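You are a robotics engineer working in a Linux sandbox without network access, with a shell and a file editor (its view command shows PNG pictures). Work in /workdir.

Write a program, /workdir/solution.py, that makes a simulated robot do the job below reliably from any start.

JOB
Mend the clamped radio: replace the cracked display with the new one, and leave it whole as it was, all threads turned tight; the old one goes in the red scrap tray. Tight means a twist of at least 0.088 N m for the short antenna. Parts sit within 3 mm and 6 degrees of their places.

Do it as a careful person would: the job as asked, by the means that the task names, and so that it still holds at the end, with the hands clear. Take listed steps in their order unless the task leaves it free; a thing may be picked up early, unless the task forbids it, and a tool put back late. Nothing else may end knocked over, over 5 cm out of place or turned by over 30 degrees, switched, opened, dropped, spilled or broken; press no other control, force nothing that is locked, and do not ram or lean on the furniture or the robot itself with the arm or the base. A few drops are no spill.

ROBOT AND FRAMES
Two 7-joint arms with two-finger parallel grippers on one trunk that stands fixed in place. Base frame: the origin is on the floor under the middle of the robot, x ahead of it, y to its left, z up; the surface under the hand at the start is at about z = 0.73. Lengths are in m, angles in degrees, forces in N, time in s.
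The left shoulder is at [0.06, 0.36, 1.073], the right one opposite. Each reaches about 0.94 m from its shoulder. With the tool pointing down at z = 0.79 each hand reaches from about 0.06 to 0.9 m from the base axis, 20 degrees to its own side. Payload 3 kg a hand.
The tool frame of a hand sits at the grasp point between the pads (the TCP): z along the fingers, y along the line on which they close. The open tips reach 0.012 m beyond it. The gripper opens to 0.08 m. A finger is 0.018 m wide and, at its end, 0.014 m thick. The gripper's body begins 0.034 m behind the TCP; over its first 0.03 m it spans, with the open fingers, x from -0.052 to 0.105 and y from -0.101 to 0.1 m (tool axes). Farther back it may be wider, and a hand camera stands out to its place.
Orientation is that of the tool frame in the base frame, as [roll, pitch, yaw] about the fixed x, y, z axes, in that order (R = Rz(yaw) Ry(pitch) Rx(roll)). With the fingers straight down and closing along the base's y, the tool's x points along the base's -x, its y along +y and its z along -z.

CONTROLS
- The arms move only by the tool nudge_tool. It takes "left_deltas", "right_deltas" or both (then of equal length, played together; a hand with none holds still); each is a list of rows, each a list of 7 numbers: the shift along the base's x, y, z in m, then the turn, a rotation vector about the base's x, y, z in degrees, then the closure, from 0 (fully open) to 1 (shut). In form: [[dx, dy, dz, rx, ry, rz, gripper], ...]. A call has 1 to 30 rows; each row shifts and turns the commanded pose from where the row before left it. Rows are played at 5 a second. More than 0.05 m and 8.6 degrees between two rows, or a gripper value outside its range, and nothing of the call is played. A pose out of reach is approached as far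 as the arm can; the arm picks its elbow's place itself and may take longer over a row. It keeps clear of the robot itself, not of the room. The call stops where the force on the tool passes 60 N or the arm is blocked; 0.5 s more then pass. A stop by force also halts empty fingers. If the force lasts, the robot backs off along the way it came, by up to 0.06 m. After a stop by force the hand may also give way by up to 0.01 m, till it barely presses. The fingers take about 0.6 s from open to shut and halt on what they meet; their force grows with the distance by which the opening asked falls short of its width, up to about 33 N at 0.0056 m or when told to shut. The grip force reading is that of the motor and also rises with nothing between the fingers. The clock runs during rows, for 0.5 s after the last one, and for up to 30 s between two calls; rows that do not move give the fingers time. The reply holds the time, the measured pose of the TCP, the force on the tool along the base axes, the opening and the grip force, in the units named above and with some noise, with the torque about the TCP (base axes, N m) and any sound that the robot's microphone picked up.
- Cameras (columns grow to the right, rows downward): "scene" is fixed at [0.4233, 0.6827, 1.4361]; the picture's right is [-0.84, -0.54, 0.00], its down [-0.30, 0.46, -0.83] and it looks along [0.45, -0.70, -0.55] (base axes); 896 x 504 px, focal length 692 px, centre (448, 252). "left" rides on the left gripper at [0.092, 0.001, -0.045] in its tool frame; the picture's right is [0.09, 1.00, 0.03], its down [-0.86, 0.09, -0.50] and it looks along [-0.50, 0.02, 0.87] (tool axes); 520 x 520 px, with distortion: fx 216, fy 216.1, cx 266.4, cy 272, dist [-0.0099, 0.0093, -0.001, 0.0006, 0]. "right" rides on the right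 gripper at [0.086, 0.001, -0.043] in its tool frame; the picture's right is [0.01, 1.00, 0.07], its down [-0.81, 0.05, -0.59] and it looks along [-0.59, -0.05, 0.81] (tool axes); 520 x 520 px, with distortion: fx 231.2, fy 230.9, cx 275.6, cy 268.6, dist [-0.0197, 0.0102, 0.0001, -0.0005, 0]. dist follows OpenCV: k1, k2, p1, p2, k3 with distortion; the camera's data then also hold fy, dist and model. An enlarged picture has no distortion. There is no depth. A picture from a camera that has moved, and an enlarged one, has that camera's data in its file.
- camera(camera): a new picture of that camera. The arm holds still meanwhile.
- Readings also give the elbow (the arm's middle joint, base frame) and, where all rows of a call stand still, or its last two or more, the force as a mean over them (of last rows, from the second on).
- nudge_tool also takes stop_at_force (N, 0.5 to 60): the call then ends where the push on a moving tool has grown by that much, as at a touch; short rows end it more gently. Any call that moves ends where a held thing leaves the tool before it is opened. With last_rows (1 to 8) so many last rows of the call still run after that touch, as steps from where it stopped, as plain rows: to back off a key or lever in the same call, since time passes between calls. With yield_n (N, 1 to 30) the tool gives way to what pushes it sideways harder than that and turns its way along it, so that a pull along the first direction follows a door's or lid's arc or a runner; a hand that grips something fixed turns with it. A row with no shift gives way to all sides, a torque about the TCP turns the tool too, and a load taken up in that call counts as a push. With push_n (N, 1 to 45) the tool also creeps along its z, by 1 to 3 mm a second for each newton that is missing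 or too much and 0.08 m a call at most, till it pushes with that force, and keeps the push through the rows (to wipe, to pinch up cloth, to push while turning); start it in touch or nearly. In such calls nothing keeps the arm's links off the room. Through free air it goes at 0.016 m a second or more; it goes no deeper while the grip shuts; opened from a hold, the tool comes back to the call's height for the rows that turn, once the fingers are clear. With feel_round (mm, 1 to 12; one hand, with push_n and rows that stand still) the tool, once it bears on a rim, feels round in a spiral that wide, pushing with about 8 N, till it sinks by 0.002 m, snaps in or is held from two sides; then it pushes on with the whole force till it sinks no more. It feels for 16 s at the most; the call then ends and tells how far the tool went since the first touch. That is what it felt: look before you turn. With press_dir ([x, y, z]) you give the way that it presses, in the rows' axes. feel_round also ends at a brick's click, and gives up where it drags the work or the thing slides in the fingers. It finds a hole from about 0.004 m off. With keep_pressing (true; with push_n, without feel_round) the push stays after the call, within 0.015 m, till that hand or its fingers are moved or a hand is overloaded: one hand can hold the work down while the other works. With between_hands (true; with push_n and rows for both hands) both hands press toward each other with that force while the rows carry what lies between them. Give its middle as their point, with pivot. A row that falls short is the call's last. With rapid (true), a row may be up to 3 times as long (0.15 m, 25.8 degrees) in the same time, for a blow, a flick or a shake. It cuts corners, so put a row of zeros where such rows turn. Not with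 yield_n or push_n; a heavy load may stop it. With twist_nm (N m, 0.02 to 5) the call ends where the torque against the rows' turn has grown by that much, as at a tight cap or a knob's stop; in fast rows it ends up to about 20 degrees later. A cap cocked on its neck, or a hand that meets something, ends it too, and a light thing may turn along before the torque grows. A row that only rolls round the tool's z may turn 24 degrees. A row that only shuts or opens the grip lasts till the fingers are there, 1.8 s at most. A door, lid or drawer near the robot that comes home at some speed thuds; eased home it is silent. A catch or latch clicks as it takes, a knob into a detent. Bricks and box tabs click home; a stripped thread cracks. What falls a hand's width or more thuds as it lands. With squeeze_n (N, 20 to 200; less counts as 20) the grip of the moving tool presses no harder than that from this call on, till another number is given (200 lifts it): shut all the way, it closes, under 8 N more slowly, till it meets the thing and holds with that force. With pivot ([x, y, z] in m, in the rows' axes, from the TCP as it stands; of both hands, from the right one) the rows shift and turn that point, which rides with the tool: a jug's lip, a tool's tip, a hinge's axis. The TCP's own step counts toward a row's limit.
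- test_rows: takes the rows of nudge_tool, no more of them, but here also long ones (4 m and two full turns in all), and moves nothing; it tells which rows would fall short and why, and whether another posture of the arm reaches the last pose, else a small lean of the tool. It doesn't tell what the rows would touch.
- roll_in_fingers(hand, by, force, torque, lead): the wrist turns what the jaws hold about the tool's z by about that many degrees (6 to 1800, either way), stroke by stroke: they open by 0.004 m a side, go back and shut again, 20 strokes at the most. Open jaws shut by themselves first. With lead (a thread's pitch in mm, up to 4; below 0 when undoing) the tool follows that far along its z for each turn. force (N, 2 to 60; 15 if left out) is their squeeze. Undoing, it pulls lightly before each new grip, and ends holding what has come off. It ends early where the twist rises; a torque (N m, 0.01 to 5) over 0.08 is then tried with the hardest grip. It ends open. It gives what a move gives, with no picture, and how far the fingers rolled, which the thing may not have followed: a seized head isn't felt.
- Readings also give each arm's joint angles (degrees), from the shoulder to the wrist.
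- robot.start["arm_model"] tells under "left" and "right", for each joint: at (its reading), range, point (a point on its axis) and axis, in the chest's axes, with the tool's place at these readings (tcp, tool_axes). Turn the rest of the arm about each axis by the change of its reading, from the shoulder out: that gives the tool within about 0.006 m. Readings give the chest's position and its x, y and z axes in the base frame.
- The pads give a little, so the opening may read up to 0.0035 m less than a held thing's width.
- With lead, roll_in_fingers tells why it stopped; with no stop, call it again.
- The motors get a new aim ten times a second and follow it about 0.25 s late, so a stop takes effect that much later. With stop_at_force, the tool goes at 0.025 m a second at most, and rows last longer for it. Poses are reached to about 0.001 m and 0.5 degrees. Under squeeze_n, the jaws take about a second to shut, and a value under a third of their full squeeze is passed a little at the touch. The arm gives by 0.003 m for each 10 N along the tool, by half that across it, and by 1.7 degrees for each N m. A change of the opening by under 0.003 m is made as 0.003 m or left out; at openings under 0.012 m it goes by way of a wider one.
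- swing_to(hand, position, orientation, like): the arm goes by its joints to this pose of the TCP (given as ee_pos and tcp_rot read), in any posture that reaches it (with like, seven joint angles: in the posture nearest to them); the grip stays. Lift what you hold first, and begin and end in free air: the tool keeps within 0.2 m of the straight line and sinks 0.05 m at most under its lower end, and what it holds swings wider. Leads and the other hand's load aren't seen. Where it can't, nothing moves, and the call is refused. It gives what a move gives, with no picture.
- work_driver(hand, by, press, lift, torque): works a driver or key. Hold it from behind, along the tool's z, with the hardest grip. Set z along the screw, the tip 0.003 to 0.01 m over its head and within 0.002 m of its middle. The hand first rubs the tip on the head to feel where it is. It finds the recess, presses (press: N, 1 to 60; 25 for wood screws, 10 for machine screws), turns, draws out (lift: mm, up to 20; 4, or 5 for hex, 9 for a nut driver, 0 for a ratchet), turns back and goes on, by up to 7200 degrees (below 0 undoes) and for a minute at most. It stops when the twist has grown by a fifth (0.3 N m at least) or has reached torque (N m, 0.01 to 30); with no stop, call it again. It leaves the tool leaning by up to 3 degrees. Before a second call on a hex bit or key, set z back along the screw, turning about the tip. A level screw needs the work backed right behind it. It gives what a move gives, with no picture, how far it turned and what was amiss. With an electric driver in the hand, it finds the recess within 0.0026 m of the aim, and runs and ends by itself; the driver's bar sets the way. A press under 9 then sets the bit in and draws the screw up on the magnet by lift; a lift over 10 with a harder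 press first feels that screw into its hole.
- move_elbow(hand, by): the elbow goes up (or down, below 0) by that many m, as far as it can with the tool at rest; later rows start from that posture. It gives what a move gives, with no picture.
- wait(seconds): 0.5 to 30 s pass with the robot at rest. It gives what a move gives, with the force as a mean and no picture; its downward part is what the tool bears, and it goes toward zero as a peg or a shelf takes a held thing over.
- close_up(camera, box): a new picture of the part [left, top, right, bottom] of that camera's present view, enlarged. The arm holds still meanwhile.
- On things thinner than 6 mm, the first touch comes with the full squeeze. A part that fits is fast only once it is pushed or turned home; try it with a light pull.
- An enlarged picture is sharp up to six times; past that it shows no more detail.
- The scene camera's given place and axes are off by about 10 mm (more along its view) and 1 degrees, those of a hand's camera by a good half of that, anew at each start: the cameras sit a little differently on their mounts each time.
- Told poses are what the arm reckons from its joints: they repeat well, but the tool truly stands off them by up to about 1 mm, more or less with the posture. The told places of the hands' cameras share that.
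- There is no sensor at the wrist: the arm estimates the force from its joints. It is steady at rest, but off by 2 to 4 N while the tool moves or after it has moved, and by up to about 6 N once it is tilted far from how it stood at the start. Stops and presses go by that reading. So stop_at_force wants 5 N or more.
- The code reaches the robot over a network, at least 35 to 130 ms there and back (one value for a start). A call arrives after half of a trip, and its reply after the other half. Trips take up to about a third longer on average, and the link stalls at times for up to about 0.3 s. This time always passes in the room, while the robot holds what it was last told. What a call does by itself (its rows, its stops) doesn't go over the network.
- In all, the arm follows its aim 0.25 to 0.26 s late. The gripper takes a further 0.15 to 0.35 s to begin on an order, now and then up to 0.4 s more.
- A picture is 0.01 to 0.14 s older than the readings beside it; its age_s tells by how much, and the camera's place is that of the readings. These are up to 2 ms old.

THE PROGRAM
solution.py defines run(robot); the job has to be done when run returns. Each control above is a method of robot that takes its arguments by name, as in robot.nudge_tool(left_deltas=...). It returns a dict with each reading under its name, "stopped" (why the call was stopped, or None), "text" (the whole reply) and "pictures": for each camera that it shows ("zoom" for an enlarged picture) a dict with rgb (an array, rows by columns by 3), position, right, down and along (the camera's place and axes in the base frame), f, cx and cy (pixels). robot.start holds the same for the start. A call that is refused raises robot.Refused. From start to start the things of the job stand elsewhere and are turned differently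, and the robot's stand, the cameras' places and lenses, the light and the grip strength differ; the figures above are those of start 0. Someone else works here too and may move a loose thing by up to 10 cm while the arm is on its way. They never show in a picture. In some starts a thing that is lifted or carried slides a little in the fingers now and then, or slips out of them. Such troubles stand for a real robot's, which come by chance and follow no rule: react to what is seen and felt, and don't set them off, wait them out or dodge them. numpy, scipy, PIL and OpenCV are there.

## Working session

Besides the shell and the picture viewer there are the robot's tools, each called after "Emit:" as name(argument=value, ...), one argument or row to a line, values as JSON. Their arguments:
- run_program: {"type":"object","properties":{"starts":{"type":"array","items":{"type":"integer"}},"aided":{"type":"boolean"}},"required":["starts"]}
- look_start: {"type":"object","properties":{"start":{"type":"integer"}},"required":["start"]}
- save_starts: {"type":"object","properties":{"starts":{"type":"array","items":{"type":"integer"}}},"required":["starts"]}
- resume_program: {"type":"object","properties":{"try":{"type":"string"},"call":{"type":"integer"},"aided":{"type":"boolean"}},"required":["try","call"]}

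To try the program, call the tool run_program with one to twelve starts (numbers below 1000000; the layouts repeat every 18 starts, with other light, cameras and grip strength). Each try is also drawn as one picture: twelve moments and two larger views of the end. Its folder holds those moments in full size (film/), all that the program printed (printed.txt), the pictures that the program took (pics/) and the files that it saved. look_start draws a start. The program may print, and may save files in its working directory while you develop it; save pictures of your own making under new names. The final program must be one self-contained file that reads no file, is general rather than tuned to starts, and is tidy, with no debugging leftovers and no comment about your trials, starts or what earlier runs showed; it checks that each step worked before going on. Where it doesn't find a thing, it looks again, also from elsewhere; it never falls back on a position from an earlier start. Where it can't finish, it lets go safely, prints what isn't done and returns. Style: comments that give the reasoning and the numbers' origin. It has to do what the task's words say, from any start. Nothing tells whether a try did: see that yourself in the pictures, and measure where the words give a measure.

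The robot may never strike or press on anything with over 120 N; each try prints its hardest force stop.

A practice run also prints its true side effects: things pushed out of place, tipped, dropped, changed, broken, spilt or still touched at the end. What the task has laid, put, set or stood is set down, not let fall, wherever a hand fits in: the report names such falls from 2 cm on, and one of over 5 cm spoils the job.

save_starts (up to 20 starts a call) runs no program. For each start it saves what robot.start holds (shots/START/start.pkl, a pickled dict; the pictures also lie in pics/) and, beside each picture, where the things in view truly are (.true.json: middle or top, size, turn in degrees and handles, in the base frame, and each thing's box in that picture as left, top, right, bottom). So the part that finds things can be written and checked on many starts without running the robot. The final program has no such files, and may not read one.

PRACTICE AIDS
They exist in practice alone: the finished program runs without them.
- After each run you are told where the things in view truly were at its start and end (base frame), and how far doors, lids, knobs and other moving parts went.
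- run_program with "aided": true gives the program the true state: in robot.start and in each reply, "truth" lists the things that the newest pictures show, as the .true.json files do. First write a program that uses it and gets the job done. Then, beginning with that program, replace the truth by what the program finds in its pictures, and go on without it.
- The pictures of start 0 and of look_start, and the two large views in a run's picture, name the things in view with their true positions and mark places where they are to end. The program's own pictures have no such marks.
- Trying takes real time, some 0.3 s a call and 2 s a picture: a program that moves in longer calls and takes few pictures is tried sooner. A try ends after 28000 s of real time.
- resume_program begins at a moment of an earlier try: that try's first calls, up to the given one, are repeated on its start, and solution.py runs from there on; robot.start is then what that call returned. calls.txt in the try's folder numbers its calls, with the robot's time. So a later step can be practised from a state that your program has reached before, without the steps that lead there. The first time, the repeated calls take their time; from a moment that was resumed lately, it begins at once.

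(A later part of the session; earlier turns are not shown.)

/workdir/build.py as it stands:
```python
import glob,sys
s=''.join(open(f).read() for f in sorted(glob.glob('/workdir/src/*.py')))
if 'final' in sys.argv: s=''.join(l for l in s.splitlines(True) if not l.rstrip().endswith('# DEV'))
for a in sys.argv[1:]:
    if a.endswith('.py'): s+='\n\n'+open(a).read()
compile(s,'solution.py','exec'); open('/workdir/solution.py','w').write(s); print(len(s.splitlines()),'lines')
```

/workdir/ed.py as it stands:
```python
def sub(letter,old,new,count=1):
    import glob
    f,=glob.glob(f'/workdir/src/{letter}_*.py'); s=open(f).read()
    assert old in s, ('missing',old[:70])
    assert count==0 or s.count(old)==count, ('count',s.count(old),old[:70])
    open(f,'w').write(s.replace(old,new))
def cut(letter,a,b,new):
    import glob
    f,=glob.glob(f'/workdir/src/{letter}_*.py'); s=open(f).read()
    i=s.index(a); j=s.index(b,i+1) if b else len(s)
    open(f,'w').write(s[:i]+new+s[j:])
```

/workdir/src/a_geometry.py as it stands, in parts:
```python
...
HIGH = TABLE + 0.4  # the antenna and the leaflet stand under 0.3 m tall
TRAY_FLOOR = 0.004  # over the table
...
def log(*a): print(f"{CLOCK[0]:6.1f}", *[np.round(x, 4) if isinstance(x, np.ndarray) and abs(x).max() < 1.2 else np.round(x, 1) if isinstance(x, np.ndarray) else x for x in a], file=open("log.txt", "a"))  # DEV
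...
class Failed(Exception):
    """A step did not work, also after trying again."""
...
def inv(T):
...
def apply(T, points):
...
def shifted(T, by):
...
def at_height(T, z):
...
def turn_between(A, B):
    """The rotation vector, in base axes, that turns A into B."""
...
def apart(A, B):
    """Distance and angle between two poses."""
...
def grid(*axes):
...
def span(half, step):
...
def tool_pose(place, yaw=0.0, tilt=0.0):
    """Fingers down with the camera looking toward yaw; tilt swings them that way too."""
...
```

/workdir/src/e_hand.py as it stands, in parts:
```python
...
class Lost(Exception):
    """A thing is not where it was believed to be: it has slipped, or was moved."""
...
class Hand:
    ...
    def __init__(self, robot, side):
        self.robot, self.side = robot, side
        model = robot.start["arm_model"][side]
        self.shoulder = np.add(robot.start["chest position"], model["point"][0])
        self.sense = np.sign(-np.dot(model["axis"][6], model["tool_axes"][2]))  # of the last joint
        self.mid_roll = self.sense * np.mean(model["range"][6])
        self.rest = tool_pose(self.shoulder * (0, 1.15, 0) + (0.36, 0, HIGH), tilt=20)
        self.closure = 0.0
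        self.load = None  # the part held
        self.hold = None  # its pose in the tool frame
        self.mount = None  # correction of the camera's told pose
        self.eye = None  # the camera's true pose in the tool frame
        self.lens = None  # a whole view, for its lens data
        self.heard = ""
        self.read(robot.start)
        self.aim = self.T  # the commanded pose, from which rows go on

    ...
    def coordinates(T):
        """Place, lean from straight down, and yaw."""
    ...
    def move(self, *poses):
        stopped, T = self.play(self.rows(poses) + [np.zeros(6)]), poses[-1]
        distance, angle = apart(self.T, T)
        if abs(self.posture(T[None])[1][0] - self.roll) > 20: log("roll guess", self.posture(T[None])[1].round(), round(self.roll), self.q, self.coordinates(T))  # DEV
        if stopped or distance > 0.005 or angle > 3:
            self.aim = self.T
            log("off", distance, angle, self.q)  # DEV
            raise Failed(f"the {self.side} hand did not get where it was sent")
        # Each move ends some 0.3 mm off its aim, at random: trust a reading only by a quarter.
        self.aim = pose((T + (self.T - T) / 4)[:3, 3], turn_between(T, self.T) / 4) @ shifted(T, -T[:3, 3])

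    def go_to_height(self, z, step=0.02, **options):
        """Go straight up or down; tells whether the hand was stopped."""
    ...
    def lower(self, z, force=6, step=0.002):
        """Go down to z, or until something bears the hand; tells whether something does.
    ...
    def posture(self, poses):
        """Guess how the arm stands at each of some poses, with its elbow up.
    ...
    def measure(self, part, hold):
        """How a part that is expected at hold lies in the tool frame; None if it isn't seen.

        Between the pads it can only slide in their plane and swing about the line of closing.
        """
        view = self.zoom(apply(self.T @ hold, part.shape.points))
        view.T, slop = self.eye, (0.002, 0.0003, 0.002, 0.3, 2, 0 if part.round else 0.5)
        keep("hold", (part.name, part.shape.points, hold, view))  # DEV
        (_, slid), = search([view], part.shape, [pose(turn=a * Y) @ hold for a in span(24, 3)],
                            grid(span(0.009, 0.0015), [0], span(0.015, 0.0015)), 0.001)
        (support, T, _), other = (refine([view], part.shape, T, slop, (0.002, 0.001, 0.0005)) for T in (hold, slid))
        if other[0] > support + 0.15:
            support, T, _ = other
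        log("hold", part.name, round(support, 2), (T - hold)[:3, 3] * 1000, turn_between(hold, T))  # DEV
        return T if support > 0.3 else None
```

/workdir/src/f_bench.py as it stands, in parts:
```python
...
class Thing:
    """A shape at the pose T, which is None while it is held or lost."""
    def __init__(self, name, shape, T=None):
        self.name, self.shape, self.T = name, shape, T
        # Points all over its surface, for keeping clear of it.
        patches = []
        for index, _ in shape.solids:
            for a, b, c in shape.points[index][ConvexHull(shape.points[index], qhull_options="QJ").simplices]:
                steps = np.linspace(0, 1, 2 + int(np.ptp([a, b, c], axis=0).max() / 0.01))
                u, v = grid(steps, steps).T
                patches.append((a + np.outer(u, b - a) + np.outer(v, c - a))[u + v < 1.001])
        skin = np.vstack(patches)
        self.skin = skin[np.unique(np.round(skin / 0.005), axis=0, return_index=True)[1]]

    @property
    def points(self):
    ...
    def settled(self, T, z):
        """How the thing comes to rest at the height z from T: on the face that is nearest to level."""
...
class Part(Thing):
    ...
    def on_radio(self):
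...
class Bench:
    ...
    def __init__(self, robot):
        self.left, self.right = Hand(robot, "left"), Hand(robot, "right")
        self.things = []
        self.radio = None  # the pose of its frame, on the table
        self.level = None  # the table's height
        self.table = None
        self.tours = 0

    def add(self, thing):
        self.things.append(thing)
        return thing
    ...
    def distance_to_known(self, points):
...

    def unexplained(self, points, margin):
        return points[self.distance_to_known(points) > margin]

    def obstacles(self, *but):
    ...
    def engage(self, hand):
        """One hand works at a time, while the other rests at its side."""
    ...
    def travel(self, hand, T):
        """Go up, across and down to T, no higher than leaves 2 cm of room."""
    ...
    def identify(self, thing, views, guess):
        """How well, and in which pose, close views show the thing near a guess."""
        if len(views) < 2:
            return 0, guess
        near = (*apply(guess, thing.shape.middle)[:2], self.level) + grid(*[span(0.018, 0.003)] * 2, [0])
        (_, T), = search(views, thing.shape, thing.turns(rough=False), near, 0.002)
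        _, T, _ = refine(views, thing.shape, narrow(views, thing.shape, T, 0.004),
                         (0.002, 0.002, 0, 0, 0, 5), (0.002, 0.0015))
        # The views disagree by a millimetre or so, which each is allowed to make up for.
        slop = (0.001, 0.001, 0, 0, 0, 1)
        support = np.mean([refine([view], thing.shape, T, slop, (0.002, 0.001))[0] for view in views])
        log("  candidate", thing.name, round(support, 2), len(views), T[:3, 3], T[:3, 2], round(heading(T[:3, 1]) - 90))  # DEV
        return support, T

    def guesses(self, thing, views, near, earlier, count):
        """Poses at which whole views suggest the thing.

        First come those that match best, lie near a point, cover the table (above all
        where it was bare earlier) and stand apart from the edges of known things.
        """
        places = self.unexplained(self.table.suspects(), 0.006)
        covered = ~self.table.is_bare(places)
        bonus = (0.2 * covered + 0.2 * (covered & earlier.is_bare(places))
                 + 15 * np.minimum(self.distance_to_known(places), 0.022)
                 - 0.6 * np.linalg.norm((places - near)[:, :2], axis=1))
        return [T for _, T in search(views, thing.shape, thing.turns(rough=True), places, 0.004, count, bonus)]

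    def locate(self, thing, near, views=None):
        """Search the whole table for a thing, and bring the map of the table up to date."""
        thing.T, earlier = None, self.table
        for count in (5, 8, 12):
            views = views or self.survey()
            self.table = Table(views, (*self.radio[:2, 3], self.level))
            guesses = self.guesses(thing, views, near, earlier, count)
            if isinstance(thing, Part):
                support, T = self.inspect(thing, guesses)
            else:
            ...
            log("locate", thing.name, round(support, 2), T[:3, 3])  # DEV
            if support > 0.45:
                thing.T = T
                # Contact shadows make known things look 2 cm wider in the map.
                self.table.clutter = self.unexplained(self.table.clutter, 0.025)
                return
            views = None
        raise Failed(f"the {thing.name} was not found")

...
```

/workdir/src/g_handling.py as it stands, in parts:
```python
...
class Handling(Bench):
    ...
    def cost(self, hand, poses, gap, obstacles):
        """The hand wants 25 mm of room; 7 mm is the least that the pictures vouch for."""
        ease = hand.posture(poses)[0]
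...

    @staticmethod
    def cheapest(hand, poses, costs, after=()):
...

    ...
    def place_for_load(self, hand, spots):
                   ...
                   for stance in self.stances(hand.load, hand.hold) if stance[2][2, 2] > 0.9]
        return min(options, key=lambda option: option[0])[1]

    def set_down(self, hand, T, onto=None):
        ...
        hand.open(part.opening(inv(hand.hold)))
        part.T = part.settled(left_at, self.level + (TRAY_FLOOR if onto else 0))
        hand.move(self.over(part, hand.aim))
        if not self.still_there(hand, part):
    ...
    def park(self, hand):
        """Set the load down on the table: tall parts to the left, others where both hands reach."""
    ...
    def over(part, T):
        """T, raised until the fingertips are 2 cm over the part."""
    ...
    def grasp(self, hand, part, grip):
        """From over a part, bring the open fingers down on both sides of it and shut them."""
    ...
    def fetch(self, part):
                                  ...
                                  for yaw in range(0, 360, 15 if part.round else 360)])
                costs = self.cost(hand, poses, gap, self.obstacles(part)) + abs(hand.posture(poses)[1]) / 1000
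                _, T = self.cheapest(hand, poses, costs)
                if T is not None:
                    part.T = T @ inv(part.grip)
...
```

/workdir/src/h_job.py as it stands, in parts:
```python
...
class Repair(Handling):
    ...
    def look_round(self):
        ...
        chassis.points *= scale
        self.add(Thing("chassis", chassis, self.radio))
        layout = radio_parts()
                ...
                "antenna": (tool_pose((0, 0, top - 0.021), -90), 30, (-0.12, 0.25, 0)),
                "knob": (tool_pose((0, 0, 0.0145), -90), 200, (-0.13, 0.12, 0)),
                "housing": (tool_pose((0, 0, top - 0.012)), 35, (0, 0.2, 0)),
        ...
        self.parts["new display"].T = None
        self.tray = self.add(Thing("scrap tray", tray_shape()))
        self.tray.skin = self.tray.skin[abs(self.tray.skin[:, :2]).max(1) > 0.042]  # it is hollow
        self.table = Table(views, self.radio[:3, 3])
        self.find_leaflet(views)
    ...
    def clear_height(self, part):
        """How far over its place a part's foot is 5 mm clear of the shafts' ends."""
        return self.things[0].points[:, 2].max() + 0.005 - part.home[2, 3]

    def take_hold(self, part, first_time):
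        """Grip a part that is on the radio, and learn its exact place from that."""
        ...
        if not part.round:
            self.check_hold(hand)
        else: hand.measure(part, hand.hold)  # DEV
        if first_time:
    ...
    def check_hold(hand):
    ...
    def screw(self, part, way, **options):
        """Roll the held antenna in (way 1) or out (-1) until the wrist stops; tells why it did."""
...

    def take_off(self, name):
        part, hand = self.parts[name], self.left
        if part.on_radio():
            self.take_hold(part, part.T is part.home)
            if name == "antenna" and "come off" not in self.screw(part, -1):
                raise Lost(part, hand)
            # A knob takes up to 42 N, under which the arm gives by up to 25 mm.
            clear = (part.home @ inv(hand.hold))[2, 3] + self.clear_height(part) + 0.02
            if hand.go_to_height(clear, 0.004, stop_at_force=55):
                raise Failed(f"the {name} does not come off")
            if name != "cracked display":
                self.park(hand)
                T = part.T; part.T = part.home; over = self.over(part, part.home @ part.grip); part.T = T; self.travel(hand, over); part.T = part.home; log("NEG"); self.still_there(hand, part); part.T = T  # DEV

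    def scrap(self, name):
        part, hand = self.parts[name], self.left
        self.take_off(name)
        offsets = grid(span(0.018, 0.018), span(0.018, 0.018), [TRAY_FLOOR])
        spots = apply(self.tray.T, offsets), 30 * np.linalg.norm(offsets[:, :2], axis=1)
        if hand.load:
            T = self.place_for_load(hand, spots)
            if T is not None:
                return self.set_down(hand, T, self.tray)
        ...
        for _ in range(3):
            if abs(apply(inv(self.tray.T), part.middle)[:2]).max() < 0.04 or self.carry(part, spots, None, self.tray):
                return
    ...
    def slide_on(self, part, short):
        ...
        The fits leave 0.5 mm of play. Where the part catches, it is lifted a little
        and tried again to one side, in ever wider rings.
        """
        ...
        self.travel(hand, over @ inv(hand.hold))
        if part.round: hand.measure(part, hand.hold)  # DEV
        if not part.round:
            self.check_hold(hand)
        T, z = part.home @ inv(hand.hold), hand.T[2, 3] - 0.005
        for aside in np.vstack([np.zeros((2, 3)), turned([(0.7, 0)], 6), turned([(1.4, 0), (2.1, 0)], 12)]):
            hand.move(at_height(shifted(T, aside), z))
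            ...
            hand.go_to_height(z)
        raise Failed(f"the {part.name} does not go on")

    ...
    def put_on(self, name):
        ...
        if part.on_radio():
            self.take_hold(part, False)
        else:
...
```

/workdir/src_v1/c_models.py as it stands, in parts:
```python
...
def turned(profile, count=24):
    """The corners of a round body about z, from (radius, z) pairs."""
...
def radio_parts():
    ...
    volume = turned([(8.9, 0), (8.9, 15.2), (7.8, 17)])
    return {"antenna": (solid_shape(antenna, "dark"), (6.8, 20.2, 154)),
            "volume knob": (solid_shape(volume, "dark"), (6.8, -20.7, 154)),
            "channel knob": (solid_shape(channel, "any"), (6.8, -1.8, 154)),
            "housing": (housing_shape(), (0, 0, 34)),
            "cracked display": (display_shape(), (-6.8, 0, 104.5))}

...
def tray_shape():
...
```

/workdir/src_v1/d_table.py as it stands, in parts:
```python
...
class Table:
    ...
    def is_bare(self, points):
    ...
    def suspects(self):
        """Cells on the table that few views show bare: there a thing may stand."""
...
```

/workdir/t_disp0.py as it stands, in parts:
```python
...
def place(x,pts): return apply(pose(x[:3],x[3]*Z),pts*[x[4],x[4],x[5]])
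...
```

View /workdir/pics/a.png

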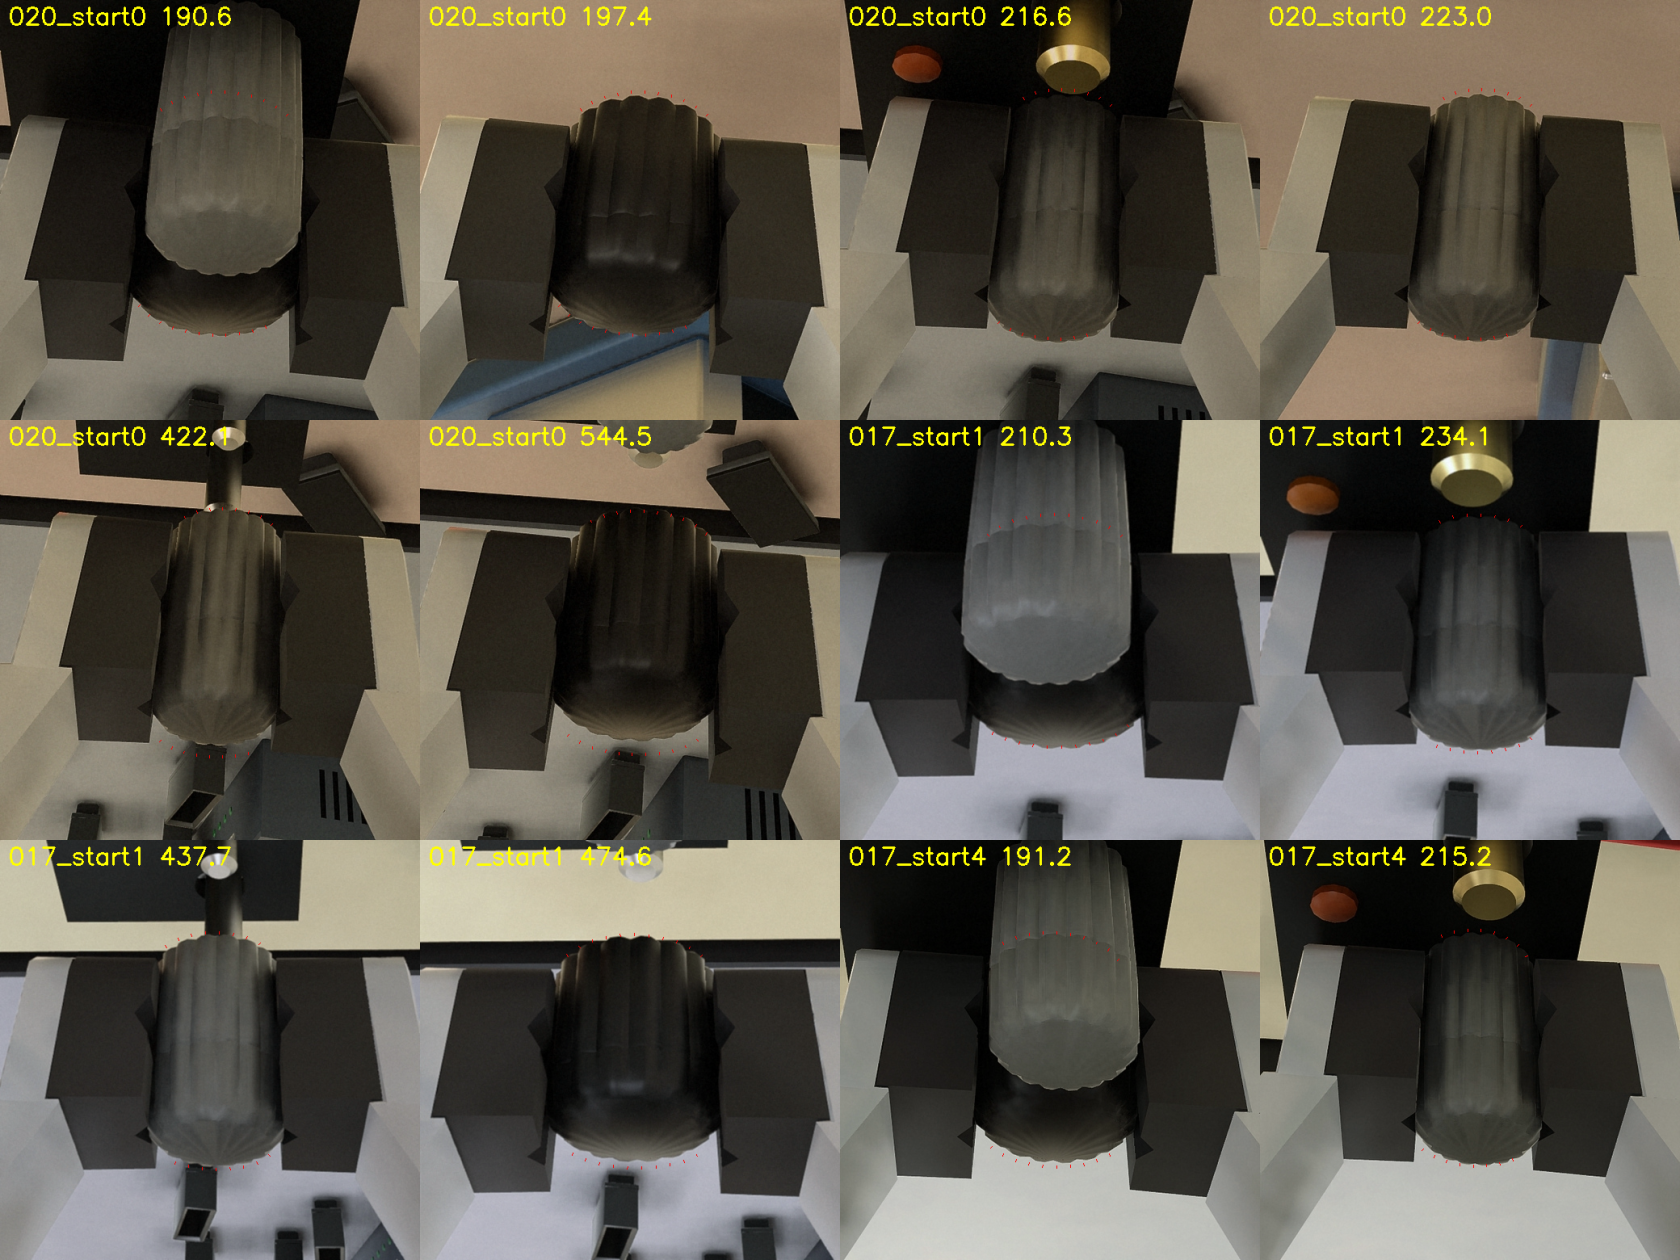

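```bash
cd /workdir && python3 - <<'E'
from ed import *
sub('c','(6.8, 20.2, 154)','(6.8, 20.2, 155)'); sub('c','(6.8, -20.7, 154)','(6.8, -20.7, 155.6)'); sub('c','(6.8, -1.8, 154)','(6.8, -1.8, 155.6)'); sub('c','(-6.8, 0, 104.5)','(-6.8, 0, 104.8)')
sub('h','tool_pose((0, 0, 0.0145), -90)','tool_pose((0, 0, 0.014), -90)')
sub('e','self.shoulder * (0, 1.15, 0) + (0.36, 0, HIGH)','self.shoulder * (0, 1.55, 0) + (0.45, 0, HIGH)')
sub('e','''        if abs(self.posture(T[None])[1][0] - self.roll) > 20: log("roll guess", self.posture(T[None])[1].round(), round(self.roll), self.q, self.coordinates(T))  # DEV''','''        if len(poses) > 1 and abs(self.posture(T[None])[1][0] - self.roll) > 25: log("roll guess", self.posture(T[None])[1].round(), round(self.roll), self.q, T[:3, 3])  # DEV''')
sub('f','''        self.skin = skin[np.unique(np.round(skin / 0.005), axis=0, return_index=True)[1]]
''','''        self.skin = skin[np.unique(np.round(skin / 0.005), axis=0, return_index=True)[1]]
        self.felt = False  # whether T is known from setting it down, which is finer than sight
''')
sub('f','''        self.table = None
        self.tours = 0
''','''        self.table = None
        self.tours = 0
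        self.tray = self.add(Thing("scrap tray", tray_shape()))
        self.tray.skin = self.tray.skin[abs(self.tray.skin[:, :2]).max(1) > 0.042]  # it is hollow
''')
sub('h','''        self.tray = self.add(Thing("scrap tray", tray_shape()))
        self.tray.skin = self.tray.skin[abs(self.tray.skin[:, :2]).max(1) > 0.042]  # it is hollow
''','')
sub('h','self.add(Thing("chassis", chassis, self.radio))','self.chassis = self.add(Thing("chassis", chassis, self.radio))')
sub('h','self.things[0].points','self.chassis.points')
sub('f','''    def unexplained(self, points, margin):
        return points[self.distance_to_known(points) > margin]
''','''    def in_tray(self, points):
        if self.tray.T is None:
            return np.zeros(points.shape[:-1], bool)
        return abs(apply(inv(self.tray.T), points)[..., :2]).max(-1) < 0.042
''')
sub('f','''        places = self.unexplained(self.table.suspects(), 0.006)
''','''        places = self.table.suspects()
        places = places[self.distance_to_known(places) > 0.006]
''')
sub('f','''                self.table.clutter = self.unexplained(self.table.clutter, 0.025)
''','''                clutter = self.table.clutter
                self.table.clutter = clutter[(self.distance_to_known(clutter) > 0.025) & ~self.in_tray(clutter)]
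''')
sub('f','''        covered = ~self.table.is_bare(places)
''','''        covered = ~self.table.is_bare(places) & ~self.in_tray(places)
''')
sub('f','''        near = (*apply(guess, thing.shape.middle)[:2], self.level) + grid(*[span(0.018, 0.003)] * 2, [0])
''','''        near = (*apply(guess, thing.shape.middle)[:2], self.level) + grid(*[span(0.018, 0.003)] * 2, [0])
        near[self.in_tray(near), 2] += TRAY_FLOOR
''')
sub('f','thing.T, earlier = None, self.table','thing.T, thing.felt, earlier = None, False, self.table')
sub('f','''        if support > 0.45:
            thing.T = T
        return support > 0.45''','''        if support > 0.38 and not (thing.felt and apart(T, thing.T)[0] < 0.003):
            thing.T = T
        return support > 0.38''')
sub('g','''        part.T = part.settled(left_at, self.level + (TRAY_FLOOR if onto else 0))
''','''        floor = self.level + (TRAY_FLOOR if onto else 0)
        touch = apply(left_at, part.shape.points)[:, 2].min()
        part.T = part.settled(left_at, np.clip(touch, floor - 0.002, floor + 0.002))
        part.felt = apart(part.T, left_at)[1] < 3
''')
sub('g','''                costs = self.cost(hand, poses, gap, self.obstacles(part)) + abs(hand.posture(poses)[1]) / 1000
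''','''                costs = self.cost(hand, poses, gap, self.obstacles(part))
                costs[1:] += 0.5  # taken as it was set down, it lies in the fingers as it did
''')
sub('g','''        return min(options, key=lambda option: option[0])[1]''','''        return min(options, key=lambda option: option[0], default=(np.inf, None))[1]''')
sub('h','abs(apply(inv(self.tray.T), part.middle)[:2]).max() < 0.04 or','self.in_tray(part.middle) or')
cut('h','    def take_hold(self','    @staticmethod','''    def take_hold(self, part):
        """Grip a part that is on the radio."""
        hand = self.left
        self.engage(hand)
        self.travel(hand, self.over(part, part.T @ part.grip))
        before = part.T @ part.grip  # DEV
        self.grasp(hand, part, part.grip)
        hand.move(hand.T)  # the pads have pulled the arm onto the part: follow, so that nothing binds
        log("pulled", part.name, (hand.T - before)[:3, 3] * 1000, turn_between(before, hand.T))  # DEV

''')
cut('h','    def take_off(self','    def scrap(self','''    def take_off(self, name):
        part, hand = self.parts[name], self.left
        if not part.on_radio():
            return
        seated = part.T is part.home
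        self.take_hold(part)
        at_home = hand.T
        if name == "antenna" and "come off" not in self.screw(part, -1):
            raise Lost(part, hand)
        # A knob takes up to 42 N, under which the arm gives by up to 25 mm.
        clear = (part.home @ inv(hand.hold))[2, 3] + self.clear_height(part) + 0.02
        if hand.go_to_height(clear, 0.004, stop_at_force=55):
            raise Failed(f"the {name} does not come off")
        # How it lies in the fingers tells its place in the radio more finely than the survey did.
        self.check_hold(hand)
        distance, angle = apart(at_home @ hand.hold, part.home)
        if seated and distance < 0.004 and angle < 3:  # else it has slid since
            part.home = at_home @ hand.hold
        if name != "cracked display":
            self.park(hand)

''')
sub('h','''        if part.round: hand.measure(part, hand.hold)  # DEV
        if not part.round:
            self.check_hold(hand)
''','''        self.check_hold(hand)
''')
sub('h','self.take_hold(part, False)','self.take_hold(part)')
sub('h','and tried again to one side, in ever wider rings.','''and tried again close to where it sank deepest, since its edges are bevelled.''')
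cut('h','        for aside in np.vstack([np.zeros((2, 3))','        raise Failed(f"the {part.name} does not go on")','''        untried = np.vstack([np.zeros(3), *(turned([(0.8 * ring, 0)], 6 * ring) for ring in range(1, 5))])
        deepest = np.array([0, 0, np.inf])
        for _ in range(37):
            k = np.linalg.norm(untried[:, :2] - 0.8 * deepest[:2], axis=1).argmin()
            hand.move(at_height(shifted(T, untried[k]), z))
            hand.lower(T[2, 3] - 0.006, step=0.003)
            reached = (hand.T - T)[:3, 3]
            log("slide", part.name, (untried[k, :2] * 1000).round(1), (reached * 1000).round(1))  # DEV
            if reached[2] < short:
                return
            untried, deepest = np.delete(untried, k, 0), min(deepest, reached, key=lambda place: place[2])
            z = hand.T[2, 3] + 0.004
            hand.go_to_height(z)
''')
sub('e','''view.T, slop = self.eye, (0.002, 0.0003, 0.002, 0.3, 2, 0 if part.round else 0.5)''','''view.T, slop = self.eye, (0.002, 0.0002, 0.002, *((0.1, 0.2, 0) if part.round else (0.3, 1, 0.5)))''')
E
python3 build.py
```

```text
1574 lines
```

Emit:
run_program(
  starts=[3,5,8,9],
)

```text
start 3: the program ran to its end; ended at 649 s after 412 calls; force stops 0; side effects: none; picture: runs/021_start3/film.png
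truly, at the start (base frame, m): new display middle [0.681, 0.127, 0.746], turned 142.0 degrees; radio housing middle [0.618, 0.053, 0.82], turned -92.0 degrees; channel knob middle [0.625, 0.05, 0.891], turned -92.0 degrees; volume knob middle [0.624, 0.032, 0.89], turned -92.0 degrees; short antenna middle [0.626, 0.073, 0.924], turned -92.0 degrees; cracked display middle [0.611, 0.053, 0.851], turned -92.0 degrees; red scrap tray top [0.503, -0.098, 0.729], turned 93.0 degrees; brush cap middle [0.573, 0.377, 0.744], turned 66.0 degrees; swab tube middle [0.629, 0.46, 0.758], turned -44.0 degrees; dusting brush middle [0.573, 0.497, 0.763], turned -110.0 degrees
truly, at the end (base frame, m): new display middle [0.448, 0.029, 0.731], turned -48.0 degrees; radio housing middle [0.659, 0.3, 0.786], turned -135.0 degrees; channel knob middle [0.56, 0.211, 0.736], turned -90.0 degrees; volume knob middle [0.566, 0.171, 0.734], turned -60.0 degrees; short antenna middle [0.501, 0.309, 0.769], turned 122.0 degrees; cracked display middle [0.503, -0.099, 0.75], turned 135.0 degrees; red scrap tray top [0.504, -0.099, 0.729], turned 93.0 degrees; scrap tray middle [0.504, -0.099, 0.736], turned 93.0 degrees; display holder middle [0.678, -0.147, 0.734], turned 34.0 degrees; brush cap middle [0.573, 0.377, 0.744], turned 66.0 degrees; antenna holder middle [0.758, 0.234, 0.738], turned -65.0 degrees; battery pocket middle [0.518, -0.588, 0.748], turned -101.0 degrees; tube cap middle [0.536, 0.424, 0.735], turned 65.0 degrees; battery pocket middle [0.621, -0.58, 0.748], turned -89.0 degrees; air blower middle [0.738, 0.38, 0.774], turned -45.0 degrees; bottle cap middle [0.517, 0.477, 0.737], turned 71.0 degrees
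Stopped: the new display got lost again and again. Not done: fit the new display; fit the housing; fit the channel knob; fit the volume knob; fit the antenna; take the hands away

start 5: the program ran to its end; ended at 373 s after 198 calls; force stops 0; side effects: none; picture: runs/021_start5/film.png
truly, at the start (base frame, m): new display middle [0.728, -0.049, 0.742], turned -177.0 degrees; radio housing middle [0.712, 0.068, 0.811], turned -105.0 degrees; channel knob middle [0.718, 0.064, 0.877], turned -105.0 degrees; volume knob middle [0.713, 0.045, 0.876], turned -105.0 degrees; short antenna middle [0.724, 0.086, 0.907], turned -105.0 degrees; cracked display middle [0.705, 0.07, 0.839], turned -105.0 degrees; red scrap tray top [0.812, -0.031, 0.728], turned -81.0 degrees
truly, at the end (base frame, m): new display middle [0.728, -0.049, 0.742], turned -177.0 degrees; radio housing middle [0.76, 0.26, 0.78], turned -150.0 degrees; channel knob middle [0.58, 0.15, 0.733], turned -60.0 degrees; volume knob middle [0.619, 0.221, 0.732], turned -61.0 degrees; short antenna middle [0.66, 0.339, 0.764], turned -27.0 degrees; cracked display middle [0.813, -0.03, 0.746], turned 0.0 degrees; red scrap tray top [0.812, -0.031, 0.728], turned -81.0 degrees; battery pocket middle [0.489, -0.547, 0.756], turned -105.0 degrees; battery pocket middle [0.569, -0.568, 0.756], turned -117.0 degrees; tube cap middle [0.634, 0.5, 0.734], turned 93.0 degrees
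Stopped: no hand can take the new display as it lies. Not done: fit the new display; fit the housing; fit the channel knob; fit the volume knob; fit the antenna; take the hands away

start 8: the program ran to its end; ended at 665 s after 321 calls; force stops 0; side effects: none; picture: runs/021_start8/film.png
truly, at the start (base frame, m): new display middle [0.824, -0.046, 0.71], turned -46.0 degrees; radio housing middle [0.603, 0.111, 0.78], turned -86.0 degrees; channel knob middle [0.61, 0.109, 0.846], turned -86.0 degrees; volume knob middle [0.612, 0.091, 0.844], turned -86.0 degrees; short antenna middle [0.609, 0.131, 0.876], turned -86.0 degrees; cracked display middle [0.596, 0.11, 0.808], turned -86.0 degrees; red scrap tray top [0.507, -0.059, 0.696], turned -117.0 degrees; scrap tray middle [0.507, -0.059, 0.703], turned -117.0 degrees; swab tube middle [0.545, 0.444, 0.725], turned -86.0 degrees; battery pocket middle [0.609, -0.425, 0.75], turned -120.0 degrees; brush cap middle [0.483, 0.47, 0.711], turned 144.0 degrees; tube cap middle [0.37, 0.44, 0.701], turned 75.0 degrees; dusting brush middle [0.589, 0.502, 0.73], turned -74.0 degrees
truly, at the end (base frame, m): new display middle [0.597, 0.111, 0.808], turned -86.0 degrees; radio housing middle [0.603, 0.112, 0.78], turned -86.0 degrees; channel knob middle [0.61, 0.109, 0.846], turned -86.0 degrees; volume knob middle [0.612, 0.091, 0.844], turned -85.0 degrees; short antenna middle [0.609, 0.131, 0.876], turned -136.0 degrees; cracked display middle [0.508, -0.057, 0.714], turned 105.0 degrees; red scrap tray top [0.507, -0.059, 0.696], turned -117.0 degrees; brush cap middle [0.483, 0.47, 0.711], turned 144.0 degrees; dusting brush middle [0.589, 0.502, 0.73], turned -74.0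 degrees; swab tube middle [0.545, 0.444, 0.725], turned -86.0 degrees; battery pocket middle [0.609, -0.425, 0.75], turned -120.0 degrees; cleaning caddy middle [0.473, 0.639, 0.704], turned -83.0 degrees; cleaner bottle middle [0.658, 0.563, 0.734], turned -132.0 degrees
The radio is mended.

start 9: the program ran to its end; ended at 641 s after 320 calls; force stops 0; side effects: none; picture: runs/021_start9/film.png
truly, at the start (base frame, m): new display middle [0.744, -0.114, 0.755], turned 58.0 degrees; radio housing middle [0.691, 0.044, 0.823], turned -80.0 degrees; channel knob middle [0.698, 0.043, 0.889], turned -80.0 degrees; volume knob middle [0.702, 0.025, 0.888], turned -80.0 degrees; short antenna middle [0.694, 0.065, 0.919], turned -80.0 degrees; cracked display middle [0.684, 0.042, 0.851], turned -80.0 degrees; red scrap tray top [0.817, 0.011, 0.741], turned -119.0 degrees; swab tube middle [0.662, 0.372, 0.774], turned -131.0 degrees; brush cap middle [0.501, 0.407, 0.758], turned 46.0 degrees; tube cap middle [0.408, 0.392, 0.747], turned 101.0 degrees; dusting brush middle [0.534, 0.475, 0.779], turned -114.0 degrees; air blower middle [0.756, 0.353, 0.792], turned -76.0 degrees; bottle cap middle [0.413, 0.465, 0.75], turned 61.0 degrees
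truly, at the end (base frame, m): new display middle [0.684, 0.042, 0.851], turned -79.0 degrees; radio housing middle [0.691, 0.043, 0.823], turned -80.0 degrees; channel knob middle [0.698, 0.043, 0.889], turned -80.0 degrees; volume knob middle [0.702, 0.025, 0.888], turned -80.0 degrees; short antenna middle [0.694, 0.065, 0.919], turned -86.0 degrees; cracked display middle [0.813, 0.034, 0.759], turned -135.0 degrees; red scrap tray top [0.818, 0.011, 0.741], turned -119.0 degrees; dusting brush middle [0.534, 0.475, 0.779], turned -114.0 degrees; bottle cap middle [0.413, 0.465, 0.75], turned 61.0 degrees; cleaning caddy middle [0.493, 0.633, 0.75], turned -81.0 degrees; brush cap middle [0.501, 0.407, 0.758], turned 46.0 degrees; tube cap middle [0.408, 0.392, 0.747], turned 101.0 degrees; cleaner bottle middle [0.668, 0.501, 0.784], turned -89.0 degrees; swab tube middle [0.662, 0.372, 0.774], turned -131.0 degrees
The radio is mended.
```

```bash
cd /workdir && wc -l src/*.py && ls runs | tail -20
```

```text
  178 src/a_geometry.py
  241 src/b_fit.py
  131 src/c_models.py
   61 src/d_table.py
  254 src/e_hand.py
  272 src/f_bench.py
  207 src/g_handling.py
  230 src/h_job.py
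 1574 total
017_start1
017_start2
017_start3
017_start4
017_start5
017_start8
017_start9
018_start8
019_start0
019_start2
019_start3
019_start5
019_start8
019_start9
020_start0
020_start5
021_start3
021_start5
021_start8
021_start9
```

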